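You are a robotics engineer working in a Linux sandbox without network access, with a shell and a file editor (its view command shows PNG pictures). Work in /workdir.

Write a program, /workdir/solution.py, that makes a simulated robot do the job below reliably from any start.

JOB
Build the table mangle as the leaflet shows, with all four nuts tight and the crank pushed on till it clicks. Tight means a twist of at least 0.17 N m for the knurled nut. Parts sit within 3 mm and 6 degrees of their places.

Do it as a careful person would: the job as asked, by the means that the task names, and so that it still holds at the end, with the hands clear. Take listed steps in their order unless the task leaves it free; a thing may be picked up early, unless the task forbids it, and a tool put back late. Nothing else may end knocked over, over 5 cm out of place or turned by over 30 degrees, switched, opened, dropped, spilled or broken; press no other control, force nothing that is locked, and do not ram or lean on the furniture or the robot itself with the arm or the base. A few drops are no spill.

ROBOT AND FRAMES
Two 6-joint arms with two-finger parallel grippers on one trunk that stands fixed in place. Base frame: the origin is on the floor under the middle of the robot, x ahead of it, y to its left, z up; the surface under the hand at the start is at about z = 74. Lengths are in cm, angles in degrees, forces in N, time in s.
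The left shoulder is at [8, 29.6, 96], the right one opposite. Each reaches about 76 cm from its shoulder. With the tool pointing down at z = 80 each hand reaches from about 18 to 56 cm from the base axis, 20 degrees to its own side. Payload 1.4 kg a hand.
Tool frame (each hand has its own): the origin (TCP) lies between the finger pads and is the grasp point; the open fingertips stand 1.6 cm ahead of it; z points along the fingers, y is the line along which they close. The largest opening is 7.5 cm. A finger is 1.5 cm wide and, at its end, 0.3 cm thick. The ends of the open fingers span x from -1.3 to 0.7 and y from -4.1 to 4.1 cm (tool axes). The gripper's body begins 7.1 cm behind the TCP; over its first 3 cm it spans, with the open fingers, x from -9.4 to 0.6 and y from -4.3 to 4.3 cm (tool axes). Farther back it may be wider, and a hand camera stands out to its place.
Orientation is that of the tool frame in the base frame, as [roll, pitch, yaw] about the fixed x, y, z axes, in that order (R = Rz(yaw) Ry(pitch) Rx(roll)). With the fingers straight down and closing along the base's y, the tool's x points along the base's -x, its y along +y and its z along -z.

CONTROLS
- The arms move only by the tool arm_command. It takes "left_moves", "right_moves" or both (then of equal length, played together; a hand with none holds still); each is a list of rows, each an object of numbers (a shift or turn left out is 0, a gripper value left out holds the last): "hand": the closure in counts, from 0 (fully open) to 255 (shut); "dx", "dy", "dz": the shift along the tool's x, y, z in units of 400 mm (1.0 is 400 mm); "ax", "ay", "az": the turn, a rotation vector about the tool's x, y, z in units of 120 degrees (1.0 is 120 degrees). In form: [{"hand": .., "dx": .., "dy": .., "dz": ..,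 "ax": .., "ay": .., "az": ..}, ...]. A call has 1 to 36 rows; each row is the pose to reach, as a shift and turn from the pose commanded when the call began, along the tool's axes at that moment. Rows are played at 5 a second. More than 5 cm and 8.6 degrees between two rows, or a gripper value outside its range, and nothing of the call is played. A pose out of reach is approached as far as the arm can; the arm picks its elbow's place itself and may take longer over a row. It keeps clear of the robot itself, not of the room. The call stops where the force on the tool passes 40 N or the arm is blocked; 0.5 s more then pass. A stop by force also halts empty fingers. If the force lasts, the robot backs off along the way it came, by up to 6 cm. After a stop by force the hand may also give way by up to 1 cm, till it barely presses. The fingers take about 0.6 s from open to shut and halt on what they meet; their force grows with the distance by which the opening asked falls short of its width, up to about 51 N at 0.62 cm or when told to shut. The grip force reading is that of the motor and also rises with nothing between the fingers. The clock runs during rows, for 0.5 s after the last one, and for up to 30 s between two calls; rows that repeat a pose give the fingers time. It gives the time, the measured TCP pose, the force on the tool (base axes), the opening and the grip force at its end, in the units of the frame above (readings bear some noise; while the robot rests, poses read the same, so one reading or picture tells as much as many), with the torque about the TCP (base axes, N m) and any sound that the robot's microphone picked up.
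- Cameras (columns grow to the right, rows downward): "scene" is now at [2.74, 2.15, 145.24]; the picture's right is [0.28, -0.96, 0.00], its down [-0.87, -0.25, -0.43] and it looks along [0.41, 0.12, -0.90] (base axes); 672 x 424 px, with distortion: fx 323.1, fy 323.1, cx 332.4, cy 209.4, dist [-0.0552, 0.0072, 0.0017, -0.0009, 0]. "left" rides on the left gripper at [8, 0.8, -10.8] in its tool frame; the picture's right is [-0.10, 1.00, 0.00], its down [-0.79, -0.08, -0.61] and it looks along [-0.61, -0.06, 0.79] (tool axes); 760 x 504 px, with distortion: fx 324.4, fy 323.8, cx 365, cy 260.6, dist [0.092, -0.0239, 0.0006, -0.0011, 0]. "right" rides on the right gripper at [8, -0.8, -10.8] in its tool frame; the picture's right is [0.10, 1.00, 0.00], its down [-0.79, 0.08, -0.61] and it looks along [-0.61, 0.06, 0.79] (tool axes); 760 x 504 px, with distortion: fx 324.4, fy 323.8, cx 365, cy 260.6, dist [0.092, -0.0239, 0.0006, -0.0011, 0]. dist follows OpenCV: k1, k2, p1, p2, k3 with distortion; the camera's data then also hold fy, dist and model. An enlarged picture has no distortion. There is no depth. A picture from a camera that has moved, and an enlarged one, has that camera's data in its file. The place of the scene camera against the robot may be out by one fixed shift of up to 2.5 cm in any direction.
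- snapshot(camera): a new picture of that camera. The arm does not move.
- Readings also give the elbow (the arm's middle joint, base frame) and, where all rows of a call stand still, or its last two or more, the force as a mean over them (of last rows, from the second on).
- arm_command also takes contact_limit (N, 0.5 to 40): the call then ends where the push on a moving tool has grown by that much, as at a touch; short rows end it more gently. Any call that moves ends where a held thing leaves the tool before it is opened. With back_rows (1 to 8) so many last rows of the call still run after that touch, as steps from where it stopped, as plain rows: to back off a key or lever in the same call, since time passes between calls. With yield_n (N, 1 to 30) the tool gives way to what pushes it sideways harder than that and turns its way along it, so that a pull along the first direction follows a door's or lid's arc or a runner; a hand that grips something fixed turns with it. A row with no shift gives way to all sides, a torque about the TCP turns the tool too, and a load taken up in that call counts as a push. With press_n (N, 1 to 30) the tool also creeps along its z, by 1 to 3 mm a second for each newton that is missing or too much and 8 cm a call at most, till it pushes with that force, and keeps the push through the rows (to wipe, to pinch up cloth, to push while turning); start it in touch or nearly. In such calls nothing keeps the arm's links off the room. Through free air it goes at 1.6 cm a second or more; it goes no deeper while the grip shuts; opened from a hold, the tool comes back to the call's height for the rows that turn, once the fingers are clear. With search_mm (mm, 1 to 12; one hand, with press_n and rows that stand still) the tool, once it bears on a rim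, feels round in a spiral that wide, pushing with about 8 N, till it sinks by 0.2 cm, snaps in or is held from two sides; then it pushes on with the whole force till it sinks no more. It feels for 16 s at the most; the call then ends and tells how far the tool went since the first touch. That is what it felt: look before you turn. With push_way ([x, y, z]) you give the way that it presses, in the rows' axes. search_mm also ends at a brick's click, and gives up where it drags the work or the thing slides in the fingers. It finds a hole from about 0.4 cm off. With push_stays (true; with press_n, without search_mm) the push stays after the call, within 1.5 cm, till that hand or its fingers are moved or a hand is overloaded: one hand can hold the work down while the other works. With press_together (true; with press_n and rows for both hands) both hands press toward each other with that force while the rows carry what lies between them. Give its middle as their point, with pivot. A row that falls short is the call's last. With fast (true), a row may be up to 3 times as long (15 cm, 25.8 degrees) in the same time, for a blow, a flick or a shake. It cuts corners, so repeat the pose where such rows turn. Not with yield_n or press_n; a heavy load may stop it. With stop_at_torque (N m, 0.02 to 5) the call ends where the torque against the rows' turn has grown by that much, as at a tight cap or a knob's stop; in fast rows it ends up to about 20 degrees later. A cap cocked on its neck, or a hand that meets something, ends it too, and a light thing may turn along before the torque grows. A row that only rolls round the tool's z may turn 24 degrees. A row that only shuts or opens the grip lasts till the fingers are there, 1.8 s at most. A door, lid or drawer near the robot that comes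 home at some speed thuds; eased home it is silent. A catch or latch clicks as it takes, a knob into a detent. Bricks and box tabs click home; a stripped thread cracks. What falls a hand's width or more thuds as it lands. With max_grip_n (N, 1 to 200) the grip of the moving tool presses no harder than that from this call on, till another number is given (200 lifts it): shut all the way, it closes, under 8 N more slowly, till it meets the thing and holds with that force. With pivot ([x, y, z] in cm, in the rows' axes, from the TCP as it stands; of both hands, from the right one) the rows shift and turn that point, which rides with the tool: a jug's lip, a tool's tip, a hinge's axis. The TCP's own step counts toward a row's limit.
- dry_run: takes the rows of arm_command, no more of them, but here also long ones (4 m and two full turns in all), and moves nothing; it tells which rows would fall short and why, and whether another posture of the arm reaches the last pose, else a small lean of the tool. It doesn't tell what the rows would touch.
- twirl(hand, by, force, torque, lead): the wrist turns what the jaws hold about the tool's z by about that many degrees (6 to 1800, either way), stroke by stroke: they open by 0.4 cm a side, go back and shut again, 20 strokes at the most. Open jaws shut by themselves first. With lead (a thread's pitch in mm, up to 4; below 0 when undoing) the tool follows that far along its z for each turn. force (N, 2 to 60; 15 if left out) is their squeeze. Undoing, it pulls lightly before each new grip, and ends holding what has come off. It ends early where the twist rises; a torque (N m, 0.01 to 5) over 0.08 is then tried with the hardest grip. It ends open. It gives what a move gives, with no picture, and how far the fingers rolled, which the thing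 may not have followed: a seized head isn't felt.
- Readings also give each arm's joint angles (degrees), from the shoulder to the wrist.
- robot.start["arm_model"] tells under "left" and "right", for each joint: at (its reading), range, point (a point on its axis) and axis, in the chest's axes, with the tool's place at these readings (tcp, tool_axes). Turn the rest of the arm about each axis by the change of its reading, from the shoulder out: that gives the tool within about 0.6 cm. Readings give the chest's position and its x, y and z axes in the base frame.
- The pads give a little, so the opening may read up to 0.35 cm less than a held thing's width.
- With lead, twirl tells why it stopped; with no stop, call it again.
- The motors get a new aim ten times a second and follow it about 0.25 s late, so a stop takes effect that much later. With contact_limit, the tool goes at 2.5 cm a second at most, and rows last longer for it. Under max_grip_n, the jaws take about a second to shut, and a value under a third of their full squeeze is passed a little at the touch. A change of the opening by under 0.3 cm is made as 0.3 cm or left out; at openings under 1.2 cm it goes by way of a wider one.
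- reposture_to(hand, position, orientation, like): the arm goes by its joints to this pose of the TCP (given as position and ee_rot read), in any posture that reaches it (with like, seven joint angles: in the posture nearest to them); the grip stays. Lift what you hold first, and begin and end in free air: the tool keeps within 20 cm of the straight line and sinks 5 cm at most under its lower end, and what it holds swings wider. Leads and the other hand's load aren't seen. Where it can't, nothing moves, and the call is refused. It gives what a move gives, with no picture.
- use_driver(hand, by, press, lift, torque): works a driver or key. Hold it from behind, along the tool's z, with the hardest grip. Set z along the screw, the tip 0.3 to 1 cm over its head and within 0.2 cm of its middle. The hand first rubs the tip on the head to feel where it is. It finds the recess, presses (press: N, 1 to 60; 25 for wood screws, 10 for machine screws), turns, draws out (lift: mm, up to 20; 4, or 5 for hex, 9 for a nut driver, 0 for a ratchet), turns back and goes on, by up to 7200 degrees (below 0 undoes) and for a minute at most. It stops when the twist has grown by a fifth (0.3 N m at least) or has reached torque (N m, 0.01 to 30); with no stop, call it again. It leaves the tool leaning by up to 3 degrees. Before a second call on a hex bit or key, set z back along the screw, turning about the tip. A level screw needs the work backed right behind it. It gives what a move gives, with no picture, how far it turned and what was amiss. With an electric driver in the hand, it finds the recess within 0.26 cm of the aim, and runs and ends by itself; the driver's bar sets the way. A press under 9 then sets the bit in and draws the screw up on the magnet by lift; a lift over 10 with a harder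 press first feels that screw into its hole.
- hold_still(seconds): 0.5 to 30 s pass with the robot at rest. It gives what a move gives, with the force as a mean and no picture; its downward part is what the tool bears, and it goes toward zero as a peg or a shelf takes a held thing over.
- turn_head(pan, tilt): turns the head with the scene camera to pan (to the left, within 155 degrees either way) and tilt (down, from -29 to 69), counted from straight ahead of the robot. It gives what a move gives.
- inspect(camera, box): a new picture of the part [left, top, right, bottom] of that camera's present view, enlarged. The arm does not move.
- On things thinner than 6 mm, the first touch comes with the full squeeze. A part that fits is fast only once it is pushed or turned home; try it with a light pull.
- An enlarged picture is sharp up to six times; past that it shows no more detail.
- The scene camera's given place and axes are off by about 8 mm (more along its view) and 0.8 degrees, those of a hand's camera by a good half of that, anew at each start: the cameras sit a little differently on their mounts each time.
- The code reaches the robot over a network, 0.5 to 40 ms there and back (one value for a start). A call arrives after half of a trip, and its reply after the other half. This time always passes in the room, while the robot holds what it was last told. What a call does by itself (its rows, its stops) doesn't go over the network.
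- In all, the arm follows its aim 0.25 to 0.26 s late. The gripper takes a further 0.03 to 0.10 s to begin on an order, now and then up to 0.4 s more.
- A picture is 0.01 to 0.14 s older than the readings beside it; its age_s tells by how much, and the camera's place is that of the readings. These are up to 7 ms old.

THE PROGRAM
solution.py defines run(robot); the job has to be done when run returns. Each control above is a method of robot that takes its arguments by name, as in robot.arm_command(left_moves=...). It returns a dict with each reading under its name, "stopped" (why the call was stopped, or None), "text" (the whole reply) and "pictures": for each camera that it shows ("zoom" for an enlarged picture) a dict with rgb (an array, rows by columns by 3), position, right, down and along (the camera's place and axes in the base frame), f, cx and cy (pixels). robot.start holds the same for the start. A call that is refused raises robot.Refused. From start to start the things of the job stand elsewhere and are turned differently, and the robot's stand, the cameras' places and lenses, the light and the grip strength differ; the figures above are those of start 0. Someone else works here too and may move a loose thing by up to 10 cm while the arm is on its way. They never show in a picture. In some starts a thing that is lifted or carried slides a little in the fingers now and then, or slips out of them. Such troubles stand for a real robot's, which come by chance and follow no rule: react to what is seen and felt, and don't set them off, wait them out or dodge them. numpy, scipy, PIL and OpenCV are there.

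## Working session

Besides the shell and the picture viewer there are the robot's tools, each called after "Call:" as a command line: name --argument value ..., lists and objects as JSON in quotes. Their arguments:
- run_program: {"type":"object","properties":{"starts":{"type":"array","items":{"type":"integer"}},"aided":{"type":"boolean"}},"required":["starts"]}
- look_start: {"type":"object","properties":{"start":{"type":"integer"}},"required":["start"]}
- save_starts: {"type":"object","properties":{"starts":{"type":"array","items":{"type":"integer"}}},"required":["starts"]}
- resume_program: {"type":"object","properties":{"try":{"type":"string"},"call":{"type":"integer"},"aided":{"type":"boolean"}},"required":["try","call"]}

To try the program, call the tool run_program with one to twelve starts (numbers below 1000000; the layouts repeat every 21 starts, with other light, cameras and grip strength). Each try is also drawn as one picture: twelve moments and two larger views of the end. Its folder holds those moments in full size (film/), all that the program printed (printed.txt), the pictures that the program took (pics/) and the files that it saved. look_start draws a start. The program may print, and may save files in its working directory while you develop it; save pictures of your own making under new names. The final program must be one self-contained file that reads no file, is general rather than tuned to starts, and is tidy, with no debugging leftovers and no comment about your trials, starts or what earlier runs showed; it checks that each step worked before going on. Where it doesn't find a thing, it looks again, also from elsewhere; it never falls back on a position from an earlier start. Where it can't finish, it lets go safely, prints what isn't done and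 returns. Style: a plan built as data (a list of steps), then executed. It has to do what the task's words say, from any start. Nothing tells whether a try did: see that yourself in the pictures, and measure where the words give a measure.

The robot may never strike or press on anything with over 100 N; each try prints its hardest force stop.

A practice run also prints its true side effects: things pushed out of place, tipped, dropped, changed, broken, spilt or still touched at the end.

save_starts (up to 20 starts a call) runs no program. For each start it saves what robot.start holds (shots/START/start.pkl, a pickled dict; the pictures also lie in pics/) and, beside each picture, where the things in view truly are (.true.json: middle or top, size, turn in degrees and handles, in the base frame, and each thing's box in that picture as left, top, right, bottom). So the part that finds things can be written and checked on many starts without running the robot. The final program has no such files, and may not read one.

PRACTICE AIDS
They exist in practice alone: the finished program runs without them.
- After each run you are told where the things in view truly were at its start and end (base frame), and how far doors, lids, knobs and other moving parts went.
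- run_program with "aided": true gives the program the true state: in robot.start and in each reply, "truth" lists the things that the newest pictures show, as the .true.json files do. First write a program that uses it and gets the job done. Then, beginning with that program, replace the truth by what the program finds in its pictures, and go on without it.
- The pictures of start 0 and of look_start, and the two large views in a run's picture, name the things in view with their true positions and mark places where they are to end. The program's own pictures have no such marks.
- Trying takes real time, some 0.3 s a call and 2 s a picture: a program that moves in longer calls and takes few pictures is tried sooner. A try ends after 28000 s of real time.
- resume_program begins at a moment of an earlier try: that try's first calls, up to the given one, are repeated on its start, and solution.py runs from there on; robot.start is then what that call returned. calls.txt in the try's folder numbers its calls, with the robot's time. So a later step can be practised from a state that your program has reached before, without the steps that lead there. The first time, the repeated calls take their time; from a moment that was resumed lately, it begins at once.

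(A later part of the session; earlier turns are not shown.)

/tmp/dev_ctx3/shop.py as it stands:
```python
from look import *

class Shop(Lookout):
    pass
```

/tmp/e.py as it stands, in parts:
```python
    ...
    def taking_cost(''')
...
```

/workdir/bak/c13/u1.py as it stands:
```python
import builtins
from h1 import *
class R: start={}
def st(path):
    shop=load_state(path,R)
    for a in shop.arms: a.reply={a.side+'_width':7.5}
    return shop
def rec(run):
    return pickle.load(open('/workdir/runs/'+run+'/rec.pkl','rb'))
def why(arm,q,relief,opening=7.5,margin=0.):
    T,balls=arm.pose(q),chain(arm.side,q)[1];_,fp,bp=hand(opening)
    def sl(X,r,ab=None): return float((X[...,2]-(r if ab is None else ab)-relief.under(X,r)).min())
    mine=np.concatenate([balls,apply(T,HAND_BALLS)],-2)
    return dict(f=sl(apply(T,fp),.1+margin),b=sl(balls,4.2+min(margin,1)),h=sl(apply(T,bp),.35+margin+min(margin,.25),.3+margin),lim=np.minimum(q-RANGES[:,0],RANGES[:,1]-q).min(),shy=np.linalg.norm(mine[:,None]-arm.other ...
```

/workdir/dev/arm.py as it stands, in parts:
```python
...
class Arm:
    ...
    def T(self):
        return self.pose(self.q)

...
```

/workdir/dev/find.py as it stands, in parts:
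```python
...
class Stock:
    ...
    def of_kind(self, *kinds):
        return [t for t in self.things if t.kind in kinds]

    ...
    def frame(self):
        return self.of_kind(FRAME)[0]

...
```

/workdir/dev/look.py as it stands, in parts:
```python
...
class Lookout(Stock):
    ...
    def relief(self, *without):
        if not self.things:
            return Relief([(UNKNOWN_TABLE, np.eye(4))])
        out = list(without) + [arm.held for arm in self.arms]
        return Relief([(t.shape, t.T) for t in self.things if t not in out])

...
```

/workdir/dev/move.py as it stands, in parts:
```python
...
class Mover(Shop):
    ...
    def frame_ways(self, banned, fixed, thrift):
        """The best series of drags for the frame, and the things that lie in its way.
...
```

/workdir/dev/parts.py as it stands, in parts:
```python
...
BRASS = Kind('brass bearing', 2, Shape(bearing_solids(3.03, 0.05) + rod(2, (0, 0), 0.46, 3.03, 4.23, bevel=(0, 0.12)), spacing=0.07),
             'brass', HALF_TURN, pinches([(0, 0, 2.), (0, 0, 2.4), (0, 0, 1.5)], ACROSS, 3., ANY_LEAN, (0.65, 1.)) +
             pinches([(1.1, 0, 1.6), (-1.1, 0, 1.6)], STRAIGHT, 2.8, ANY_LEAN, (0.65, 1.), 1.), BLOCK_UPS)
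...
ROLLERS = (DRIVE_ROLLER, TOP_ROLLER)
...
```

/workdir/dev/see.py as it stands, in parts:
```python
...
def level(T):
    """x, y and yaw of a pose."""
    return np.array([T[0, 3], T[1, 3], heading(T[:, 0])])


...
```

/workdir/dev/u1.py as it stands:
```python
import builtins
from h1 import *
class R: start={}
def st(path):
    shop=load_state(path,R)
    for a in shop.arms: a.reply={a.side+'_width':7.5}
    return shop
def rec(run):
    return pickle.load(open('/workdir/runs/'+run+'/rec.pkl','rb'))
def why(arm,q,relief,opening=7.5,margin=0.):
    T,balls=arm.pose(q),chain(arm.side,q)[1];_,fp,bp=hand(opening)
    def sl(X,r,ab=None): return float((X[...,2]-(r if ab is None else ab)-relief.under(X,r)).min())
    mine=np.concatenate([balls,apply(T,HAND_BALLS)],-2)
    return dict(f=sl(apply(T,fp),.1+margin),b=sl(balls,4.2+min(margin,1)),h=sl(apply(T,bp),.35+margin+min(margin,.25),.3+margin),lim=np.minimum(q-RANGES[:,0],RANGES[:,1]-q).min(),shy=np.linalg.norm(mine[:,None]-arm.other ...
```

```bash
cd /workdir/dev; cat move.py
```

```text
from shop import *

# ---------------------------------------------------------------- moving things over the table

GYRATION, FRAME_FRICTION, RUN_UP, DETOUR = 13., 24., 6., 45
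FINGERTIP = np.array([0.25, 0, 1.47])
STRIDES = 2 * np.exp(1j * np.radians(np.arange(0, 360, 15)))
LANE, BERTH = Shape([box(-16.5, 16.5, -10.5, 10.5, 0, 8)]), Shape([box(-9, 9, -6.2, 6.2, 0, 8)])
FOOTPRINT = np.vstack([line_of(a, b, 1.6)[1:] for loop in [rounded(14.95, 7.43, 2)[::3]] for a, b in zip(loop, np.roll(loop, 1, 0))] +
                      [[(x, y) for x in (-13.3, -11.7, 11.7, 13.3) for y in (-9.4, 9.4)]]) @ (1, 1j)
HOLDS = np.array([x + 1j * y for x in (CHEEK, -CHEEK) for y in (2.4, -2.4, BOARD_PEG, -BOARD_PEG)])
HOLD_OF_GRIP = np.abs((FRAME.grips[:, :2, 3] @ (1, 1j))[:, None] - HOLDS).argmin(1)
CROSS = [(0, 0), (1, 0), (-1, 0), (0, 1), (0, -1)]
PLAYS = {RAIL: (0.06, 0.06, 0.04), BOARD: (0.06, 0.06, 0.04), DRIVE_ROLLER: (0.4, 0.06, 0.06), TOP_ROLLER: (0.4, 0.06, 0.06)}
MOVABLE = {RAIL: 1.5, PAN: 2.5, BOARD: 3., CRANK: 4., WOOD: 1., BRASS: 1., SPRING: 1., NUT: 1.}


def dragged(middle, facing, hold, step):
    """The frame after a short drag by one of its points. Places and directions on the table are complex numbers."""
    lever = facing * hold
    turn = np.exp(1j * (step * lever.conj()).imag / (GYRATION ** 2 + np.abs(lever) ** 2))
    return middle + step + lever * (1 - turn), facing * turn


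def drag_force(lever, step):
    """The force that makes the frame follow such a drag."""
    spin_rate = (step * lever.conj()).imag / (GYRATION ** 2 + np.abs(lever) ** 2)
    slide = step - 1j * spin_rate * lever
    return FRAME_FRICTION * slide / np.hypot(np.abs(slide), GYRATION * spin_rate)


def frame_pose(middle, facing):
    return on_table([middle.real, middle.imag, np.angle(facing, deg=True)])


def discomfort(middle, facing):
    """How badly a place of the frame suits the work of the left arm on it."""
    out = middle - foot('left')[:2] @ (1, 1j)
    studs = np.abs(out[..., None] + facing[..., None] * HOLDS[[0, 1, 4, 5]])
    skew = np.abs((facing * out.conj()).real) / np.abs(out)
    return ((np.maximum(0, studs - 40) / 6) ** 2 + (np.maximum(0, 26 - studs) / 3) ** 2).sum(-1) + (np.maximum(0, np.abs(out) - 37) / 3) ** 2 + (skew / 0.45) ** 2


@lru_cache(None)
def frame_grip_table(side):
    """For each hold, distance and heading of the frame, the grips that an arm can take, as bits."""
    distance, angle = np.meshgrid(np.arange(90.), np.radians(np.arange(0, 360, 5)), indexing='ij')
    F = np.tile(np.eye(4), distance.shape + (1, 1))
    F[..., :3, :3], F[..., 0, 3], F[..., 1:3, 3] = spin(2, angle), foot(side)[0] + distance, (foot(side)[1], TABLE)
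    table = np.zeros((len(HOLDS),) + distance.shape, np.int64)
    for g, hold in enumerate(HOLD_OF_GRIP):
        table[hold] |= (solve_joints(side, F @ FRAME.grips[g])[1] > 9) << np.sum(HOLD_OF_GRIP[:g] == hold)
    return table


def frame_grips_at(middle, facing, hold):
    """The grips, as bits, that the arms can take on a hold of the frame."""
    bits = 0
    for side in SIDES:
        out = middle - foot(side)[:2] @ (1, 1j)
        angle = np.round(np.angle(facing / out, deg=True) / 5).astype(int) % 72
        bits = bits << 30 | frame_grip_table(side)[hold, np.minimum(89, np.round(np.abs(out)).astype(int)), angle]
    return bits


def fingertip_poses(points, directions, rng):
    """Tool poses with the shut fingertips at some points and along some directions, rolled at random."""
    z = unit(directions)
    x = unit(np.cross(z, rng.normal(size=z.shape)))
    T = np.tile(np.eye(4), (len(z), 1, 1))
    T[:, :3, :3] = np.stack([x, np.cross(z, x), z], -1)
    T[:, :3, 3] = points - T[:, :3, :3] @ FINGERTIP
    return T


class Drag:
    """A straight pull on a hold of the frame, with the places that the frame passes."""

    def __init__(self, middle, facing, hold, way, count):
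        self.hold, self.way, self.step, self.places = hold, way, STRIDES[way], [(middle, facing)]
        for _ in range(count):
            self.places.append(dragged(*self.places[-1], HOLDS[hold], self.step))
        self.poses = np.array([frame_pose(*place) for place in self.places])


class Mover(Shop):
    """Drags the frame, and whatever else is out of reach, to where the hands can work."""

    def side_view(self, *things):
        """Pictures (one or none) of the frame and some things from the scene camera, its pose fitted to the frame."""
        frame = self.frame
        view = self.scene_view(np.vstack([apply(t.T, t.shape.corners) for t in (frame, *things)]), 1.5, 0.)
        score, known = 0., self.frame_in_scene
        if np.less(gap(known, frame.T), (1.5, 3)).all():
            score, T, _ = best_fit([view], frame.shape, [known], stiffness(0.5, 0.6), 0.1, self.cover(frame), fine=0.05)
        if score < 0.45:
            starts = [on_table(level(frame.T)) @ shift(a, b) for a in (-0.7, 0, 0.7) for b in (-0.7, 0, 0.7)]
            score, T, _ = best_fit([view], frame.shape, starts, stiffness(0.8, 1.), 0.3, self.cover(frame), 3, 0.05)
        trace('side', score, untwist(inv(frame.T) @ T) * UNITS)  #DEV
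        if score < 0.3:
            return []
        self.frame_in_scene, view.T = T, frame.T @ inv(T) @ view.T
        return [view]

    def see_frame(self, views, spread, side=(), arm=None, without=None):
        """Brings the frame's pose up to date as a hand's camera sees it. Returns how well the pictures bear it out.

        The large parts on the frame count as well, and so do the arm's fingers and their load, which a side view shows."""
        frame, bundle, centre = self.frame, Bundle(), shift(*self.frame.shape.centre)
        hold = stiffness((spread, spread, 0.1 + spread / 3), (0.2 + spread, 0.2 + spread, 0.2 + 2 * spread), centre)
        anchor = shift(*frame.centre[:2], TABLE) @ turn_z(level(frame.T)[2]) if spread > 0.2 else frame.T
        body = bundle.add(0, anchor, hold, frame.shape, self.cover(frame))
        bundle.places[body] = frame.T
        for thing in self.things:
            if thing.place is not None and thing.kind in PLAYS and thing is not without:
                bundle.add(body, thing.place, stiffness(PLAYS[thing.kind], 0.25), thing.shape, self.cover(thing))
        for view in views:
            bundle.carry(view, 0)
        for view in side:
            bundle.carry(view, bundle.add(body, np.eye(4), stiffness(0.15, 0.3, centre)))
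        if arm:
            things = [(t.shape, t.T, 0.05) for t in self.things if t.place is not None or t in (frame, arm.held)]
            fingers_body = bundle.add(0, views[0].tool, stiffness(0.08, 0.3), hand(arm.opening)[0], things, side)
            if arm.held:
                slide = 0.06 if arm.held.kind is SPRING else 0.25
                held = bundle.add(fingers_body, between_pads(arm.in_hand, arm.grip), self.hold_of(arm, slide, 20 * slide), arm.held.shape, self.cover(arm.held))
                bundle.places[held] = arm.in_hand
        bundle.watch(160)
        first, sights, fits = bundle.places, bundle.sights, []
        for reach in (spread, 3 * spread):
            bundle.sights = sights
            for start in [anchor @ shift(a * reach, b * reach) for a, b in CROSS] if reach > 0.2 else [frame.T]:
                bundle.arrange(first[:body] + [start] + first[body + 1:])
                bundle.fit(np.geomspace(max(0.2, 1.5 * reach), 0.12, 3))
                fits.append((bundle.merit(0.04), bundle.places))
            bundle.arrange(max(fits, key=lambda f: f[0])[1])
            bundle.watch(500)
            bundle.fit((0.1, 0.07))
            T, of_frame = bundle.pose(body), [body in (k, tie[0]) for k, tie in enumerate(bundle.ties)]
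            score = bundle.share(0.04, [s for s in bundle.sights if of_frame[s[0]] == (s[2] in views)])
            if score > 0.45:
                break
        trace('frame', score, untwist(inv(frame.T) @ T) * UNITS, 'merits', np.array([f[0] for f in fits]), view=views[0], items=[(s[1], bundle.pose(s[0])) for s in bundle.sights if s[2] is views[0]])  #DEV
        for view in side: trace('sided', view=view, items=[(s[1], bundle.pose(s[0])) for s in bundle.sights if s[2] is view])  #DEV
        if score > 0.25:
            self.set_frame(T)
            if arm and arm.held:
                arm.held.T = bundle.pose(held)
                arm.in_hand = inv(views[0].tool) @ arm.held.T
        return score

    def chart(self, things, margin):
        """For each cell of the table, as bits, which of some things lie within a margin; the last bit is for all else."""
        cells = np.stack(np.meshgrid(*map(np.arange, CELLS), indexing='ij'), -1) * CELL + CORNER
        fixed = [(t.shape, t.T) for t in self.things if t not in things and t is not self.frame]
        chart = ((Relief(fixed).under(cells, margin) > TABLE + 0.1) | (inset(self.outline, cells) < margin - 1)) << len(things)
        for bit, thing in enumerate(things):
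            heights = np.zeros(CELLS, np.float32)
            stamp(heights, thing.shape, thing.T)
            chart |= (cv2.dilate(heights, disc(margin / CELL)) > 0) << bit
        return chart

    def frame_ways(self, banned, fixed, thrift):
        """The best series of drags for the frame, and the things that lie in its way.

        Some first drags are banned, some things are fixed, and a gain of less than thrift is not worth a drag."""
        things = [t for t in self.of_kind(*MOVABLE) if t not in fixed]
        prices, hard, soft = [MOVABLE[t.kind] for t in things], self.chart(things, 0.3), self.chart(things, 1.4)
        berths = Relief([(BERTH, on_table(level(t.T))) for t in self.of_kind(*ROLLERS)]).heights > TABLE + 1

        def met(chart, middle, facing):
            points = middle[..., None] + facing[..., None] * FOOTPRINT
            return np.bitwise_or.reduce(chart[cell_of(np.stack([points.real, points.imag], -1))], -1)

        def price(bits):
            return sum(p * (bits >> bit & 1) for bit, p in enumerate(prices))

        def drawback(middle, facing):
            return discomfort(middle, facing) + 6 * met(berths, middle, facing)

        middle, facing = (self.frame.T[:2, [3, 0]].T @ (1, 1j))[:, None]
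        hold = np.arange(len(HOLDS))[:, None]
        best, close = (drawback(middle, facing)[0] - thrift, [], 0), met(soft, middle, facing) & ~(1 << len(things))
        costs, struck, ways = np.zeros(1), np.zeros(1, int), [[]]
        for depth in range(6):
            m, f, cost, bits = (a[:, None, None] + np.zeros((len(HOLDS), len(STRIDES)), a.dtype) for a in (middle, facing, costs, struck))
            grips, layers = frame_grips_at(m, f, hold), []
            cost += 0.5 + 0.1 * (np.abs(HOLDS.imag) < 5)[:, None]
            for k in banned * (depth == 0):
                cost[0][k] = np.inf
            for _ in range(11):
                m, f = dragged(m, f, HOLDS[hold], STRIDES)
                grips = grips & frame_grips_at(m, f, hold)
                pushing = np.maximum(0, -(STRIDES / (f * HOLDS[hold].real)).real * CHEEK / 2)
                live = np.nonzero((grips > 0) & np.isfinite(cost))
                touched, near = met(hard, m[live], f[live]), met(soft, m[live], f[live])
                bits, cost, before = bits.copy(), np.full(cost.shape, np.inf), cost[live]
                bits[live] |= touched | near & ~close
                cost[live] = np.where(touched >> len(things), np.inf, before + 0.04 + 0.15 * pushing[live] + 0.6 * (near >> len(things)) + 0.2 * (near & close > 0))
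                layers.append((m, f, cost, bits))
            m, f, cost, bits = map(np.array, zip(*layers))
            live = np.nonzero(np.isfinite(cost))
            m, f, cost, bits = m[live], f[live], cost[live], bits[live]
            total = cost + price(bits) + drawback(m, f)
            cells = np.c_[m.real / 3, m.imag / 3, np.angle(f) * 6].round()[np.argsort(total)]
            chosen = np.argsort(total)[np.sort(np.unique(cells, axis=0, return_index=True)[1])[:300]]
            if not len(chosen):
                break
            ways = [ways[b] + [(middle[b], facing[b], h, d, n + 1)] for n, b, h, d in np.transpose(live)[chosen]]
            middle, facing, costs, struck = m[chosen], f[chosen], cost[chosen], bits[chosen]
            best = min(best, (total[chosen[0]], ways[0], struck[0]), key=lambda b: b[0])
        trace('ways', best[0], len(best[1]))  #DEV
        return [Drag(*drag) for drag in best[1]], [t for bit, t in enumerate(things) if best[2] >> bit & 1]

    def grip_for(self, drag):
        """The arm and the number of the grip that suit a drag best, or None."""
        options, around, whole = [], self.relief(self.frame), self.relief()
        for arm in self.arms:
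            for g in np.nonzero(HOLD_OF_GRIP == drag.hold)[0]:
                tools, opening = drag.poses @ FRAME.grips[g], FRAME.widths[g] + FRAME.spare
                q, room = arm.joints(np.concatenate([tools[[0, -1]] @ shift(z=-RUN_UP), tools]))
                if room.min() > 3 and not arm.shuns(tools[0]) and arm.free(q[0], whole, opening, shy=False):
                    if arm.free(q, around, opening, 0.4, shy=False).all():
                        options.append((FRAME.costs[g] + 0.3 * max(0, 15 - room.min()), arm, g))
        return min(options, key=lambda o: o[0])[1:] if options else None

    def drag_frame(self, drag, arm, g):
        """Grips the frame and pulls it along."""
        frame, grip, width = self.frame, FRAME.grips[g], FRAME.widths[g]
        arm.shunned.append(frame.T @ grip)
        self.go(arm, frame.T @ grip @ shift(z=-RUN_UP), width + FRAME.spare)
        self.follow_frame(arm, 0.8)
        arm.reach(frame.T @ grip @ shift(z=-3))
        self.follow_frame(arm, 0.2)
        arrived = arm.feel(frame.T @ grip)
        if arrived:
            arm.close()
        trace('frame grip', arm.side, g, arm['width'], untwist(inv(frame.T @ grip) @ arm.T) * UNITS, np.array(arm['wrist_force']))  #DEV
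        if arrived and abs(arm['width'] + 0.1 - width) < 0.5:
            arm.shunned.pop()
            start, held, share, lift = frame.T @ inv(drag.poses[0]), inv(frame.T) @ arm.T, 0.85, 2.
            for (_, facing), T in zip(drag.places, start @ drag.poses):
                force = share * drag_force(facing * HOLDS[drag.hold], drag.step)
                stopped = arm.push(T @ held, np.array([force.real, force.imag, lift]))
                lift = np.clip(lift + 0.4 * arm['wrist_force'][2], 0, 9)
                trace('drag', force.real, force.imag, np.array(arm['wrist_force']), np.array(arm['torque']), arm['width'], (arm.T - T @ held)[:3, 3], rvec(arm.T @ inv(T @ held)) * 57.3, *frame_truth(self, T))  #DEV
                share = np.clip(share + 0.06 * ((T @ held - arm.T)[:2, 3] @ (1, 1j) / drag.step).real, 0.5, 1.2)
                if stopped or gap(arm.T, T @ held)[0] > 3 or arm['width'] < width - 0.7:
                    break
            for _ in range(2):
                arm.push(arm.T, 0 * UP)
            self.set_frame(on_table(level(arm.T @ inv(held))))
        else:
            arm.commanded = arm.measured
        arm.open(width + FRAME.spare)
        arm.withdraw(arm.aim @ shift(z=-RUN_UP))
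        arm.settle()
        self.follow_frame(arm, 1.5)
        trace('dragged', level(frame.T) - level(drag.poses[-1]), *frame_truth(self, frame.T))  #DEV

    def follow_frame(self, arm, spread):
        if self.see_frame([arm.look()], spread) < 0.3:
            raise Astray('the frame is not where it was')
        self.set_frame(on_table(level(self.frame.T)) if spread > 1 else self.frame.T)

    def detours(self, thing, around):
        """For the shifts of a thing on a grid of centimetres, the length of the way on to where it lies free and handy."""
        slides = table_grid(1., (-DETOUR, -DETOUR), (DETOUR + 1, DETOUR + 1)) - (0, 0, TABLE)
        moved = slides[:, :, None] + apply(thing.T, thing.kind.skin[::1 + len(thing.kind.skin) // 100])
        passable, roomy = ((around.under(moved, margin) < moved[..., 2] + 0.3).all(-1) for margin in (0.4, 2.5))
        distance = np.min([np.linalg.norm((slides + thing.centre - foot(side))[..., :2], axis=-1) for side in SIDES], 0)
        lengths = np.where(roomy & (inset(self.outline, moved).min(-1) > 2), 6 * np.maximum(0, np.abs(distance - 37) - 5), 300.)
        for _ in range(2 * DETOUR):
            lengths = np.where(passable, np.minimum(lengths, cv2.erode(lengths, disc(1)) + 1), 300.)
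        return lengths

    def nudge_ways(self, thing):
        """Free straight slides of a thing, those first after which it is best to be gripped."""
        around, points, ways = self.relief(thing), apply(thing.T, thing.kind.skin), []
        detours = self.detours(thing, around)
        for direction in section(circle(1, n=24), 2, 0):
            for length in range(1, 15):
                moved = points + length * direction
                if (around.under(moved, min(1.2, 0.2 * length)) > moved[:, 2] + 0.3).any() or inset(self.outline, moved).min() < min(0, length - 6):
                    break
                if length in (4, 8, 14):
                    cost = self.taking_cost(thing, shift(*length * direction) @ thing.T, around)
                    detour = detours[tuple(np.round(DETOUR + length * direction[:2]).astype(int))]
                    ways.append((cost + min(detour, 20) / 4 if np.isfinite(cost) else 14 + detour / 4, length * direction))
        return [way for _, way in sorted(ways, key=lambda w: w[0])]

    def hook_for(self, thing, slide, n=60000):
        """The cost, the arm and the tool's pose with which the shut fingertips best slide a thing some way."""
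        u, options, direction = self.rng.uniform, [], unit(slide)
        alone, around, whole = Relief([(thing.shape, thing.T)]), self.relief(thing), self.relief()
        across, rim = np.cross(UP, direction), apply(thing.T, thing.kind.skin)
        tips = rim[self.rng.integers(len(rim), size=n)] - direction * u(0.5, 4.5, (n, 1))
        tips[:, 2] = around.under(tips, 0.6) + u(0.35, 1.4, n)
        tips = tips[tips[:, 2] > alone.under(tips, 0.4)]
        for arm in self.arms:
            n, outward = len(tips), np.radians(heading(thing.centre - foot(arm.side)))
            lean = np.radians(u(0, 68, n))
            swing = outward + u(-1, 1, n) * np.interp(lean, (0.4, 0.9), (np.pi, 0.4))
            T = fingertip_poses(tips, np.c_[np.sin(lean) * np.cos(swing), np.sin(lean) * np.sin(swing), -np.cos(lean)], self.rng)
            T = T[arm.joints(T)[1] > 2][:2500]
            q, room = arm.joints(np.array([T, raised(T, 3), *(shift(*slide * share) @ T for share in (0.5, 1.2))]))
            ok = np.nonzero(room.min(0) > 1.8)[0]
            ok = ok[arm.free(q[0, ok], whole, 0, 0.15, shy=False)]
            ok = ok[arm.free(q[2:, ok], around, 0, 0.1, shy=False).all(0)]
            points = apply(shift(*2 * direction) @ T[ok], hand(0)[1])
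            bite = (alone.under(points, 0.1) - points[..., 2]).clip(0) * (hand(0)[1][:, 2] > -2)
            offset = np.abs(((points - rim.mean(0)) @ across * bite).sum(1)) / (bite.sum(1) + 1e-9)
            cost = (5 * offset / thing.shape.radius + 0.5 / (bite.max(1, initial=0) + 1e-9) + 2 * (1 + T[ok, 2, 2]) +
                    0.1 * np.maximum(0, 10 - room[:, ok].min(0)))
            options += [(c, arm, U) for c, U in zip(cost, T[ok]) if c < 8]
        return min(options, key=lambda o: o[0], default=(np.inf, None, None))

    def nudge(self, thing):
        """Slides a thing that cannot be gripped to a better place with the shut fingertips."""
        options = []
        for rank, slide in enumerate(self.nudge_ways(thing)):
            cost, arm, T = self.hook_for(thing, slide)
            options += [(cost + 0.2 * rank, arm, T, slide)] if arm else []
            if len(options) == 4:
                break
        if not options:
            return self.make_room(thing)
        cost, arm, T, slide = min(options, key=lambda o: o[0])
        trace('nudge', thing.kind.name, cost, arm.side, slide, T[:3, 3] - thing.centre, T[:3, 2])  #DEV
        hook = inv(thing.T) @ T
        self.go(arm, raised(T, 3), 0.)
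        self.confirm(arm, thing)
        T = pose(T, apply(thing.T, hook[:3, 3]))
        T = next(U for U in (shift(*unit(slide) * k) @ T for k in np.arange(0, 3, 0.1)) if arm.joints(raised(U, 2))[1] > 1)
        arm.sag = np.zeros(6)
        arm.reach(raised(T, 1.5))
        if arm.feel(T):
            arm.feel(shift(*slide * 1.15) @ raised(T, 0.1 - min(0.7, apply(T, FINGERTIP)[2] - self.ground(T[:3, 3])[2] - 0.35)), limit=25.)
        trace('nudged', (arm.T - T)[:3, 3], np.array(arm['wrist_force']))  #DEV
        thing.T = shift(*(arm.T - T)[:2, 3] * 0.85) @ thing.T
        arm.withdraw(raised(arm.T, 5))
        self.lose(thing, arm)

    def make_room(self, thing):
        """Sets aside a loose thing that keeps the hands from another. If there is none, the other is looked for afresh."""
        for other in self.of_kind(*MOVABLE):
            if other is not thing and other.place is None and np.linalg.norm(other.centre - thing.centre) < 25:
                if np.isfinite(self.taking_cost(thing, thing.T, self.relief(thing, other)) + self.taking_cost(other, other.T, self.relief(other))):
                    return self.clear_away(other, [(BERTH, on_table(level(thing.T)) @ turn) for turn in (STRAIGHT, ACROSS)])
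        self.lose(thing)
        raise NoGrip(f'the {thing.kind.name} is out of reach')

    def taking_cost(self, thing, T, relief):
        """What the best grip on a thing would cost if it lay at some pose."""
        station = Station(thing.kind, T, self.arms, relief)
        for k in range(len(self.arms)):
            station.check(k)
        return station.taking().min()

    def fetch(self, things, goals):
        """Like bring, but a thing that no hand can take is nudged."""
        try:
            return self.bring(things, goals)
        except NoGrip:
            stuck = [t for t in things if t in self.things and not np.isfinite(self.taking_cost(t, t.T, self.relief(t)))]
            if stuck:
                self.nudge(stuck[self.rng.integers(len(stuck))])
            raise

    def clear_away(self, thing, keep_off):
        """Sets a thing down somewhere off some shapes."""
        relief = self.relief(thing)
        stops = [Station(thing.kind, T, self.arms, relief, cost=c) for c, T in self.free_poses(thing, keep_off)]
        if not stops:
            raise NoGrip(f'there is no room to set the {thing.kind.name} aside')
        arm, _, T = self.fetch([thing], stops)
        self.put(arm, T)

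    def place_frame(self):
        """Clears the way and drags the frame till it stands where the arms can work on it."""
        banned, fixed, count, thrift = [], [], len(self.things), 0.3
        for _ in range(40):
            if len(self.things) < count:
                self.take_stock(PARTS)
            count = len(self.things)
            drags, things = self.frame_ways(banned, fixed, thrift)
            trace('way', [(int(d.hold), int(np.angle(d.step, deg=True)), 2 * len(d.poses) - 2) for d in drags], [t.kind.name for t in things])  #DEV
            if not drags:
                return
            drag, choice = drags[0], self.grip_for(drags[0])
            if things:
                thing = min(things, key=lambda t: t.shape.radius)
                try:
                    self.clear_away(thing, [(LANE, T) for drag in drags for T in drag.poses[::-2]])
                except NoGrip:
                    fixed.append(thing)
            elif choice:
                self.drag_frame(drag, *choice)
                banned, thrift = [], thrift + 0.15
            else:
                banned.append((drag.hold, drag.way if sum(hold == drag.hold for hold, _ in banned) < 2 else slice(None)))
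```

```bash
cd /workdir/dev; cat > /tmp/o1.py <<'E'
from u1 import *
import time
shop=st('044_start23/state_map.pkl')
t=time.time();d,th=shop.frame_ways([],[],0.3);print(time.time()-t,[(int(x.hold),int(np.angle(x.step,deg=True)),2*len(x.poses)-2) for x in d],[x.kind.name for x in th])
print('frame',level(shop.frame.T),'->',level(d[-1].poses[-1]) if d else None)
for t in shop.of_kind(*ROLLERS): print(t.kind.name,level(t.T))
for s in (6,7):
  shop=st('044_start31/state_%d.pkl'%s)
  for t in shop.of_kind(BRASS):
    if t.place is None: print(s,t.centre,t.T[2,:3],shop.taking_cost(t,t.T,shop.relief(t)))
E
PYTHONPATH=. python3 /tmp/o1.py; cat shop.py
```

```text
from look import *

# ---------------------------------------------------------------- taking and putting

UP = np.array([0., 0, 1])
REGRIP_COST, TIPPED_COST, SHUNNED_COST, BLIND_COST = 6., 1.5, 4., 4.


def lean_of(T):
    """How far tools lean forward about their closing line."""
    return np.degrees(np.arctan2(-T[..., 2, 0], -T[..., 2, 2]))


def off_table(T):
    """Tools turned back into the leans that keep the hand off the table."""
    excess = lean_of(T) - np.clip(lean_of(T), -30, 50)
    out = np.array(T)
    out[..., :3, :3] = T[..., :3, :3] @ spin(1, np.radians(excess))
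    return out, np.abs(excess)


def over(T, height):
    """Poses of the tool above some grips, in the plane of the pads."""
    out = np.array(T)
    out[..., :3, 3] += unit(UP - T[..., 2, 1, None] * T[..., :3, 1]) * height
    return out


def least_score(kind):
    """How well a close picture has to bear out a thing of some kind."""
    return 0.2 if kind is SPRING else 0.28


def between_pads(in_hand, grip):
    """The nearest pose in the hand that the pads allow: that of the grip but for a slide and a swing."""
    return twist(untwist(in_hand @ grip) * (1, 0, 1, 0, 1, 0)) @ inv(grip)


class Station:
    """A pose of a part, and what each turn and grip costs each arm there; infinite where it cannot be used.

    A loose part is lifted from there, any other goes through some motions."""

    def __init__(self, kind, T, arms, relief, motions=None, spare=None, cost=0.):
        loose = motions is None
        self.kind, self.T, self.arms, self.relief, self.way = kind, T, arms, relief, UP if loose else unit(motions[1, :3, 3])
        self.openings = np.minimum(FULL_OPENING, kind.widths + (spare or kind.spare))
        tools = T @ kind.turns[:, None] @ kind.grips
        tools, self.tipped = off_table(tools) if loose else (tools, np.zeros(tools.shape[:2]))
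        roll, lean = np.abs(tools[..., 2, 1]), np.abs(lean_of(tools))
        self.usable = (self.tipped < (20 if kind.small else 3)) & (roll < 0.55) & (lean < 51)
        tools = tools[self.usable]
        self.paths = np.array([over(tools, height) for height in (0, 1.5, 3.5, 6)]) if loose else motions[:, None] @ tools
        self.paths[..., 2, 3] += self.tipped[self.usable] / 50
        base = (cost + kind.costs / 2 + (lean / 25) ** 2 + 8 * roll + TIPPED_COST * (self.tipped > 3))[self.usable]
        self.costs, self.checked = np.full((len(arms),) + roll.shape, np.inf), [False] * len(arms)
        for costs, arm in zip(self.costs, arms):
            room = arm.joints(self.paths[[0, *range(3, len(self.paths))]])[1].min(0, initial=99)
            cramped = (0.25 if loose else 0.7) * np.maximum(0, 12 - room)
            costs[self.usable] = np.where(room > 2.5, base + cramped + SHUNNED_COST * arm.shuns(self.paths[0]), np.inf)

    def check(self, k):
        """Rules out the grips with which an arm would touch something, or its camera would look the wrong way."""
        arm, costs = self.arms[k], self.costs[k][self.usable]
        openings = np.broadcast_to(self.openings, self.usable.shape)[self.usable]
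        for opening in np.unique(openings):
            index = np.nonzero(np.isfinite(costs) & (openings == opening))[0]
            q = arm.joints(self.paths[:, index])[0]
            for margin, cost in ((0., np.inf), (0.15, 0.8), (0.4, 0.3)):
                costs[index[~arm.free(q, self.relief, opening, margin, shy=False).all(0)]] += cost
        cameras = self.paths[-1] @ arm.mount
        eyes = cameras[:, :3, 3]
        costs += BLIND_COST * ROBOT_BODY.blocks(apply(self.T, self.kind.shape.centre) + 0 * eyes, eyes, 0.5)
        costs[cameras[:, :3, 2] @ self.way > 0.1] = np.inf
        self.costs[k][self.usable], self.checked[k] = costs, True

    def taking(self):
        return np.where(self.tipped > 3, np.inf, self.costs)


def cheapest(stations, extra=0.):
    """The station, and the numbers of the arm, the turn and the grip, that cost least."""
    while True:
        station = min(stations, key=lambda s: (s.costs + extra).min())
        k, turn, g = np.unravel_index(np.argmin(station.costs + extra), station.costs.shape)
        if not np.isfinite((station.costs + extra)[k, turn, g]):
            raise NoGrip(f'no pose of the hand suits the {station.kind.name}')
        if station.checked[k]:
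            return station, k, turn, g
        station.check(k)


def cheapest_legs(start, stops, goals):
    """Carries (arm's number, grip, from, to) from the start to one of the goals, by way of at most three stops."""
    while True:
        layers, totals = [[start]], []
        lying, back = np.zeros(1), []
        for _ in range(4 if stops else 1):
            held = lying[:, None, None] + np.array([s.taking().min(1) for s in layers[-1]])
            done = held.min(0) + np.array([s.costs.min(1) for s in goals])
            totals.append((done.min(), len(layers), np.unravel_index(np.argmin(done), done.shape)))
            back.append(held.argmin(0))
            if stops:
                put = (held.min(0) + np.array([s.costs.min(1) for s in stops])).reshape(len(stops), -1)
                lying = put.min(1) + REGRIP_COST
                back.append(np.array(np.unravel_index(put.argmin(1), held.shape[1:])).T)
                layers.append(stops)
        total, count, (index, k, g) = min(totals, key=lambda t: t[0])
        if not np.isfinite(total):
            return None, total
        legs, end = [], goals[index]
        for n in reversed(range(count)):
            index = back[2 * n][k, g]
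            legs.insert(0, (k, g, layers[n][index], end))
            if n:
                end, (k, g) = stops[index], back[2 * n - 1][index]
        unchecked = [(s, k) for k, _, *ends in legs for s in ends if not s.checked[k]]
        if not unchecked:
            return legs, total
        unchecked[0][0].check(unchecked[0][1])


class Shop(Lookout):
    """Takes things up and puts them down."""

    def pictured(self, arm, thing, spare):
        return arm.look(apply(thing.T, thing.shape.corners), spare)

    def refine(self, thing, views, spread):
        """Brings the pose of a thing that lies still up to date."""
        steps = np.arange(-2, 3) * spread / 2
        hold = stiffness((spread, spread, 0.2), (1.2, 1.2, 8 * spread + 1), pose(thing.T[:3, :3].T, thing.shape.centre))
        starts = [shift(a, b) @ thing.T for a in steps for b in steps] if spread > 0.3 else [thing.T]
        score, T, _ = best_fit(views, thing.shape, starts, hold, max(0.1, spread / 3), self.cover(thing), 4, 0.04, thing.T)
        trace('refine', thing.kind.name, score, T[:3, 3] - thing.T[:3, 3], gap(T, thing.T)[1], view=views[0], items=[(thing.shape, T)])  #DEV
        thing.T = slid_toward(views[0], thing.shape, T, thing.centre, 1 + 5 * spread) if thing.kind is SPRING else T
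        return score

    def lose(self, thing, arm=None):
        """Strikes a thing off the map, and looks for it from where an arm stands."""
        self.things.remove(thing)
        self.seen &= np.linalg.norm((self.grid - thing.centre)[..., :2], axis=-1) > 14 + thing.shape.radius
        self.last_place, self.dropped = thing.centre, thing.kind.small and self.in_frame(thing)
        if arm and thing.kind.small:
            arm.open(FULL_OPENING)
            self.take_in(self.scan(arm.look(), self.ground(thing.centre), arm.tint, detail=13),
                         lambda point: self.scan(arm.look(point[None], 3.5), point, arm.tint), 35)

    def rival(self, scan, thing):
        """The small part that a scan shows best near a thing, or None."""
        found = self.identify(scan, thing.kind.paint, thing.centre, 1., 4)
        for point in scan.blobs(thing.kind.paint):
            if 0.8 < np.linalg.norm((point - thing.centre)[:2]) < 3.5 and not (found and found.score > 0.5):
                found = max(found, self.identify(scan, thing.kind.paint, point, 1., 4), key=lambda t: t.score if t else 0)
        return found

    def confirm(self, arm, thing):
        """Looks closely at a loose thing. Raises Trouble if it does not lie as the map had it."""
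        kind, before = thing.kind, thing.T
        view = self.pictured(arm, thing, 2.5)
        scan = self.scan(view, thing.centre, arm.tint, thing, detail=28 if kind.small else 18)
        thing.score, shown = self.refine(thing, [view], 0.8 if kind.small else 1.), 1.
        if not self.in_frame(thing):
            thing.score, shown = scan.agreement(kind, thing.T, 0.04 if kind.small else 0.07)
            found = self.rival(scan, thing) if kind.small and shown > 0.5 else None
            if found and found.kind is NUT and collar_misread(view, found.T):
                found.score -= 0.15
            trace('confirm', kind.name, thing.score, shown, *([found.kind.name, found.score, likeness(kind, found.T, thing.T)] if found else []))  #DEV
            if found and found.score > max(0.25, thing.score + 0.03):
                if kind is WOOD and found.T[:3, 2] @ before[:3, 2] < -0.5:
                    found.T = WOOD.turned_over(found.T)
                T = found.kind.nearest(found.T, before)
                if found.kind is not kind or gap(T, before)[1] > 14:
                    self.things[self.things.index(thing)] = found
                    raise Trouble(f'the {kind.name} lies otherwise than it seemed')
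                thing.score, thing.T = found.score, T
                self.refine(thing, [view], 0.2)
        if shown < 0.2:
            thing.T = before
        elif thing.score < least_score(kind):
            thing.T = before
            self.lose(thing, arm)
            raise Trouble(f'the {kind.name} is no longer where it was')
        elif likeness(kind, thing.T, before) > (2 if kind.small else 2.5):
            raise Trouble(f'the {kind.name} has been moved')
        elif shown > 0.8 and (kind is WOOD and seat_misread(view, thing.T) or kind is NUT and collar_misread(view, thing.T)):
            thing.T = kind.turned_over(thing.T)
            raise Trouble(f'the {kind.name} lies the other way round')

    def check_grip(self, arm):
        """Raises Trouble if the held thing has left the fingers."""
        if arm['width'] < arm.width - 0.6:
            thing, arm.held = arm.held, None
            thing.T = arm.T @ arm.in_hand
            self.lose(thing, arm)
            raise Trouble(f'the {thing.kind.name} has slipped out of the fingers')

    def take(self, arm, thing, grip, width):
        """Grips a thing after looking at it again, and lifts it."""
        kind = thing.kind
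        arm.shunned.append(thing.T @ grip)
        self.go(arm, over(thing.T @ grip, 6), width + kind.spare)
        arm.shunned.pop()
        self.confirm(arm, thing)
        arm.shunned.append(thing.T @ grip)
        arm.reach(over(thing.T @ grip, 2.2))
        before, view = thing.T, self.pictured(arm, thing, 0.8)
        if len(in_sight(view, thing.shape, thing.T)[0]) > 40 and self.refine(thing, [view], 0.15) < least_score(kind):
            thing.T = before
            arm.withdraw(over(arm.aim, 4))
            self.lose(thing, arm)
            raise Trouble(f'the {kind.name} has been moved')
        if not arm.feel(thing.T @ grip) or gap(arm.T, thing.T @ grip)[0] > 0.6:
            arm.commanded = arm.measured
            arm.withdraw(over(arm.aim, 6))
            raise Trouble(f'the fingers met something on their way round the {kind.name}')
        arm.close()
        trace('gripped', kind.name, arm['width'], arm['finger_force'], untwist(inv(thing.T @ grip) @ arm.T) * UNITS)  #DEV
        if abs(arm['width'] + 0.1 - width) > 0.4:
            arm.open(width + kind.spare)
            arm.withdraw(over(arm.aim, 6))
            raise Trouble(f'the fingers did not close on the {kind.name}')
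        arm.shunned.pop()
        arm.held, arm.grip, arm.width, arm.in_hand = thing, grip, arm['width'], between_pads(inv(arm.T) @ thing.T, grip)
        arm.destination = arm.T
        arm.withdraw(over(arm.aim, 4))
        self.check_grip(arm)

    def hold_of(self, arm, slide, swing):
        """What is known of a held thing's pose: the pads fix it but for a slide and a swing between them."""
        return stiffness((slide, 0.04, slide), (0.6, swing, 0.6), inv(arm.in_hand))

    def see_held(self, arm, views, slide):
        """Measures how a thing lies in the fingers. Returns whether it was made out."""
        thing, T = arm.held, views[0].tool
        steps = np.arange(-1, 2) if slide > 0.2 else [0]
        swings = np.arange(-2, 3) * 6 * slide if slide > (0.6 if thing.kind is SPRING else 0.2) else [0]
        in_hand = between_pads(arm.in_hand, arm.grip) if slide > 0.2 else arm.in_hand
        starts = [T @ shift(a * slide, 0, b * slide) @ turn_y(c) @ in_hand for a in steps for b in steps for c in swings]
        hold = self.hold_of(arm, slide, 0.3 if thing.kind is SPRING else 20 * slide)
        score, U, _ = best_fit(views, thing.shape, starts, hold, max(0.06, slide / 3), self.cover(thing), 5, 0.035, T @ in_hand)
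        trace('held', thing.kind.name, score, untwist(inv(T) @ U @ arm.grip) * UNITS, view=views[-1], items=[(thing.shape, U), (self.frame.shape, self.frame.T)])  #DEV
        if score < (0.45 if slide < 0.2 else 0.38 if slide < 1 else 0.25):
            return False
        if thing.kind is SPRING:
            U = slid_toward(views[0], thing.shape, U, apply(T @ arm.in_hand, thing.shape.centre), 2.5)
        thing.T, arm.in_hand = U, inv(T) @ U
        return True

    def put(self, arm, T):
        """Sets the held thing down at a pose on the table."""
        thing = arm.held
        for height in (4, 0):
            goals = [off_table(U)[0] for U in (T @ inv(arm.in_hand), *between(T @ inv(arm.in_hand), T @ arm.grip, 9., 5.))]
            goals = [raised(U, height + TABLE + 0.03 - apply(U @ arm.in_hand, thing.shape.corners)[:, 2].min()) for U in goals]
            goal = next((U for U in goals if arm.joints(U)[1] > 1), goals[-1])
            if height:
                self.go(arm, goal)
                self.check_grip(arm)
                thing.T = arm.T @ arm.in_hand
                views = [self.pictured(arm, thing, 2.)]
                any(self.see_held(arm, views, slide) for slide in (0.4, 1.2))
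        arm.feel(goal)
        thing.T, arm.held = T, None
        arm.open(arm.width + thing.kind.spare)
        arm.withdraw(over(arm.aim, 6))

    def put_down(self, arm):
        """Sets the held thing down on the nearest bare spot that suits the grip."""
        thing, relief = arm.held, self.relief()
        thing.T = arm.T @ arm.in_hand
        others = np.full((2, 1, len(thing.kind.grips)), np.inf)
        others[self.arms.index(arm), :, np.argmin(np.abs(thing.kind.grips - arm.grip).sum((1, 2)))] = 0
        stop, _, turn, _ = cheapest([Station(thing.kind, T, self.arms, relief, cost=c) for c, T in self.free_poses(thing)], others)
        self.put(arm, stop.T @ thing.kind.turns[turn])

    def free_poses(self, thing, keep_off=(), count=420):
        """Poses in which a thing could be set down on bare table within reach, each with a cost."""
        kind, relief = thing.kind, Relief([(t.shape, t.T) for t in self.things if t is not thing] + list(keep_off))
        spots = self.grid[inset(self.outline, self.grid) > 3][::2]
        left, right = (np.interp(np.linalg.norm((spots - foot(side))[:, :2], axis=-1), (19, 25, 45, 56), (0, 1, 1, 0))
                       for side in SIDES)
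        spots, ease = spots[left + right > 0], (left + right + 6 * left * right)[left + right > 0]
        lying = [turn_z(yaw) @ rest for rest in kind.stands for yaw in kind.yaws(rest, 30)]
        poses = []
        for R in lying:
            points = spots[:, None] + apply(R, kind.skin[::1 + len(kind.skin) // 90]) * (1, 1, 0)
            room = sum((relief.under(points, margin) < TABLE + 0.05).all(1) for margin in (1.4, 3., 5.))
            weight = ease * room ** 2 * (inset(self.outline, points).min(1) > 1.5)
            for k in np.argsort(self.rng.exponential(size=len(spots)) / (weight + 1e-9))[:min(60, count // len(lying))]:
                if weight[k]:
                    poses.append((0.4 * (3 - room[k]) + np.linalg.norm(spots[k] - thing.centre) / 80, shift(*spots[k]) @ R))
        return poses

    def legs_for(self, things, goals):
        """The thing that is best got to one of some stations, and its carries."""
        starts = [Station(t.kind, t.T, self.arms, self.relief(t)) for t in things]
        ways = [cheapest_legs(start, [], goals) for start in starts]
        for k, (thing, start) in enumerate(zip(things, starts)):
            if min(cost for _, cost in ways) > REGRIP_COST + 1 and np.isfinite(start.taking()).any():
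                stops = [Station(thing.kind, T, self.arms, start.relief, cost=c) for c, T in self.free_poses(thing)]
                ways[k] = cheapest_legs(start, stops, goals)
        k = int(np.argmin([cost for _, cost in ways]))
        if ways[k][0] is None:
            raise NoGrip(f'no grip is to be had on the {things[0].kind.name}')
        return things[k], starts[k], *ways[k]

    def bring(self, things, goals):
        """Gets one of some things into a hand with a grip that suits one of some stations, regripping if need be.

        Returns the arm, the station and the pose that the thing is to have there."""
        kind = things[0].kind
        for _ in range(7):
            thing, start, legs, cost = self.legs_for(things, goals)
            k, g, _, end = legs[0]
            arm, grip, width = self.arms[k], kind.grips[g], kind.widths[g]
            thing.T = thing.T @ kind.turns[np.argmin(start.taking()[k, :, g])]
            T = end.T @ kind.turns[np.argmin(end.costs[k, :, g])]
            trace('legs', kind.name, len(legs), cost, arm.side, 'leans', lean_of(thing.T @ grip), lean_of(T @ grip), thing.centre, T[:3, 3])  #DEV
            self.take(arm, thing, grip, width)
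            arm.destination = T @ grip
            if len(legs) == 1:
                return arm, end, T
            self.put(arm, T)
            things = [thing]
        raise Trouble(f'the {kind.name} does not come to lie as it should')Traceback (most recent call last):
  File "/tmp/o1.py", line 1, in <module>
    from u1 import *
  File "/workdir/dev/u1.py", line 2, in <module>
    from h1 import *
  File "/workdir/dev/h1.py", line 1, in <module>
    from devtools import *
  File "/workdir/dev/devtools.py", line 1, in <module>
    from job import *
  File "/workdir/dev/job.py", line 1, in <module>
    from move import *
  File "/workdir/dev/move.py", line 1, in <module>
    from shop import *
  File "/workdir/dev/shop.py", line 1, in <module>
    from look import *
  File "/workdir/dev/look.py", line 1, in <module>
    from find import *
  File "/workdir/dev/find.py", line 1, in <module>
    from see import *
  File "/workdir/dev/see.py", line 1, in <module>
    from arm import *
  File "/workdir/dev/arm.py", line 1, in <module>
    from space import *
  File "/workdir/dev/space.py", line 1, in <module>
    from parts import *
  File "/workdir/dev/parts.py", line 1, in <module>
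    from kin import *
  File "/workdir/dev/kin.py", line 1, in <module>
    from geo import *
  File "/workdir/dev/geo.py", line 3, in <module>
    import cv2
ModuleNotFoundError: No module named 'cv2'
```

```bash
cd /workdir/dev; echo $PYTHONPATH; PYTHONPATH=.:$PYTHONPATH python3 /tmp/o1.py
```

```text
8.557188034057617 [(6, -120, 14), (2, 180, 18), (0, 180, 6)] ['top rail', 'feed board']
frame [56.57 41.48  7.72] -> [38.77 35.51 87.66]
drive roller [43.   57.55 -0.19]
top roller [43.11 66.33 -0.13]
6 [ 40.61 -29.67  75.47] [ 1. -0.  0.] 0.6520544639911081
```

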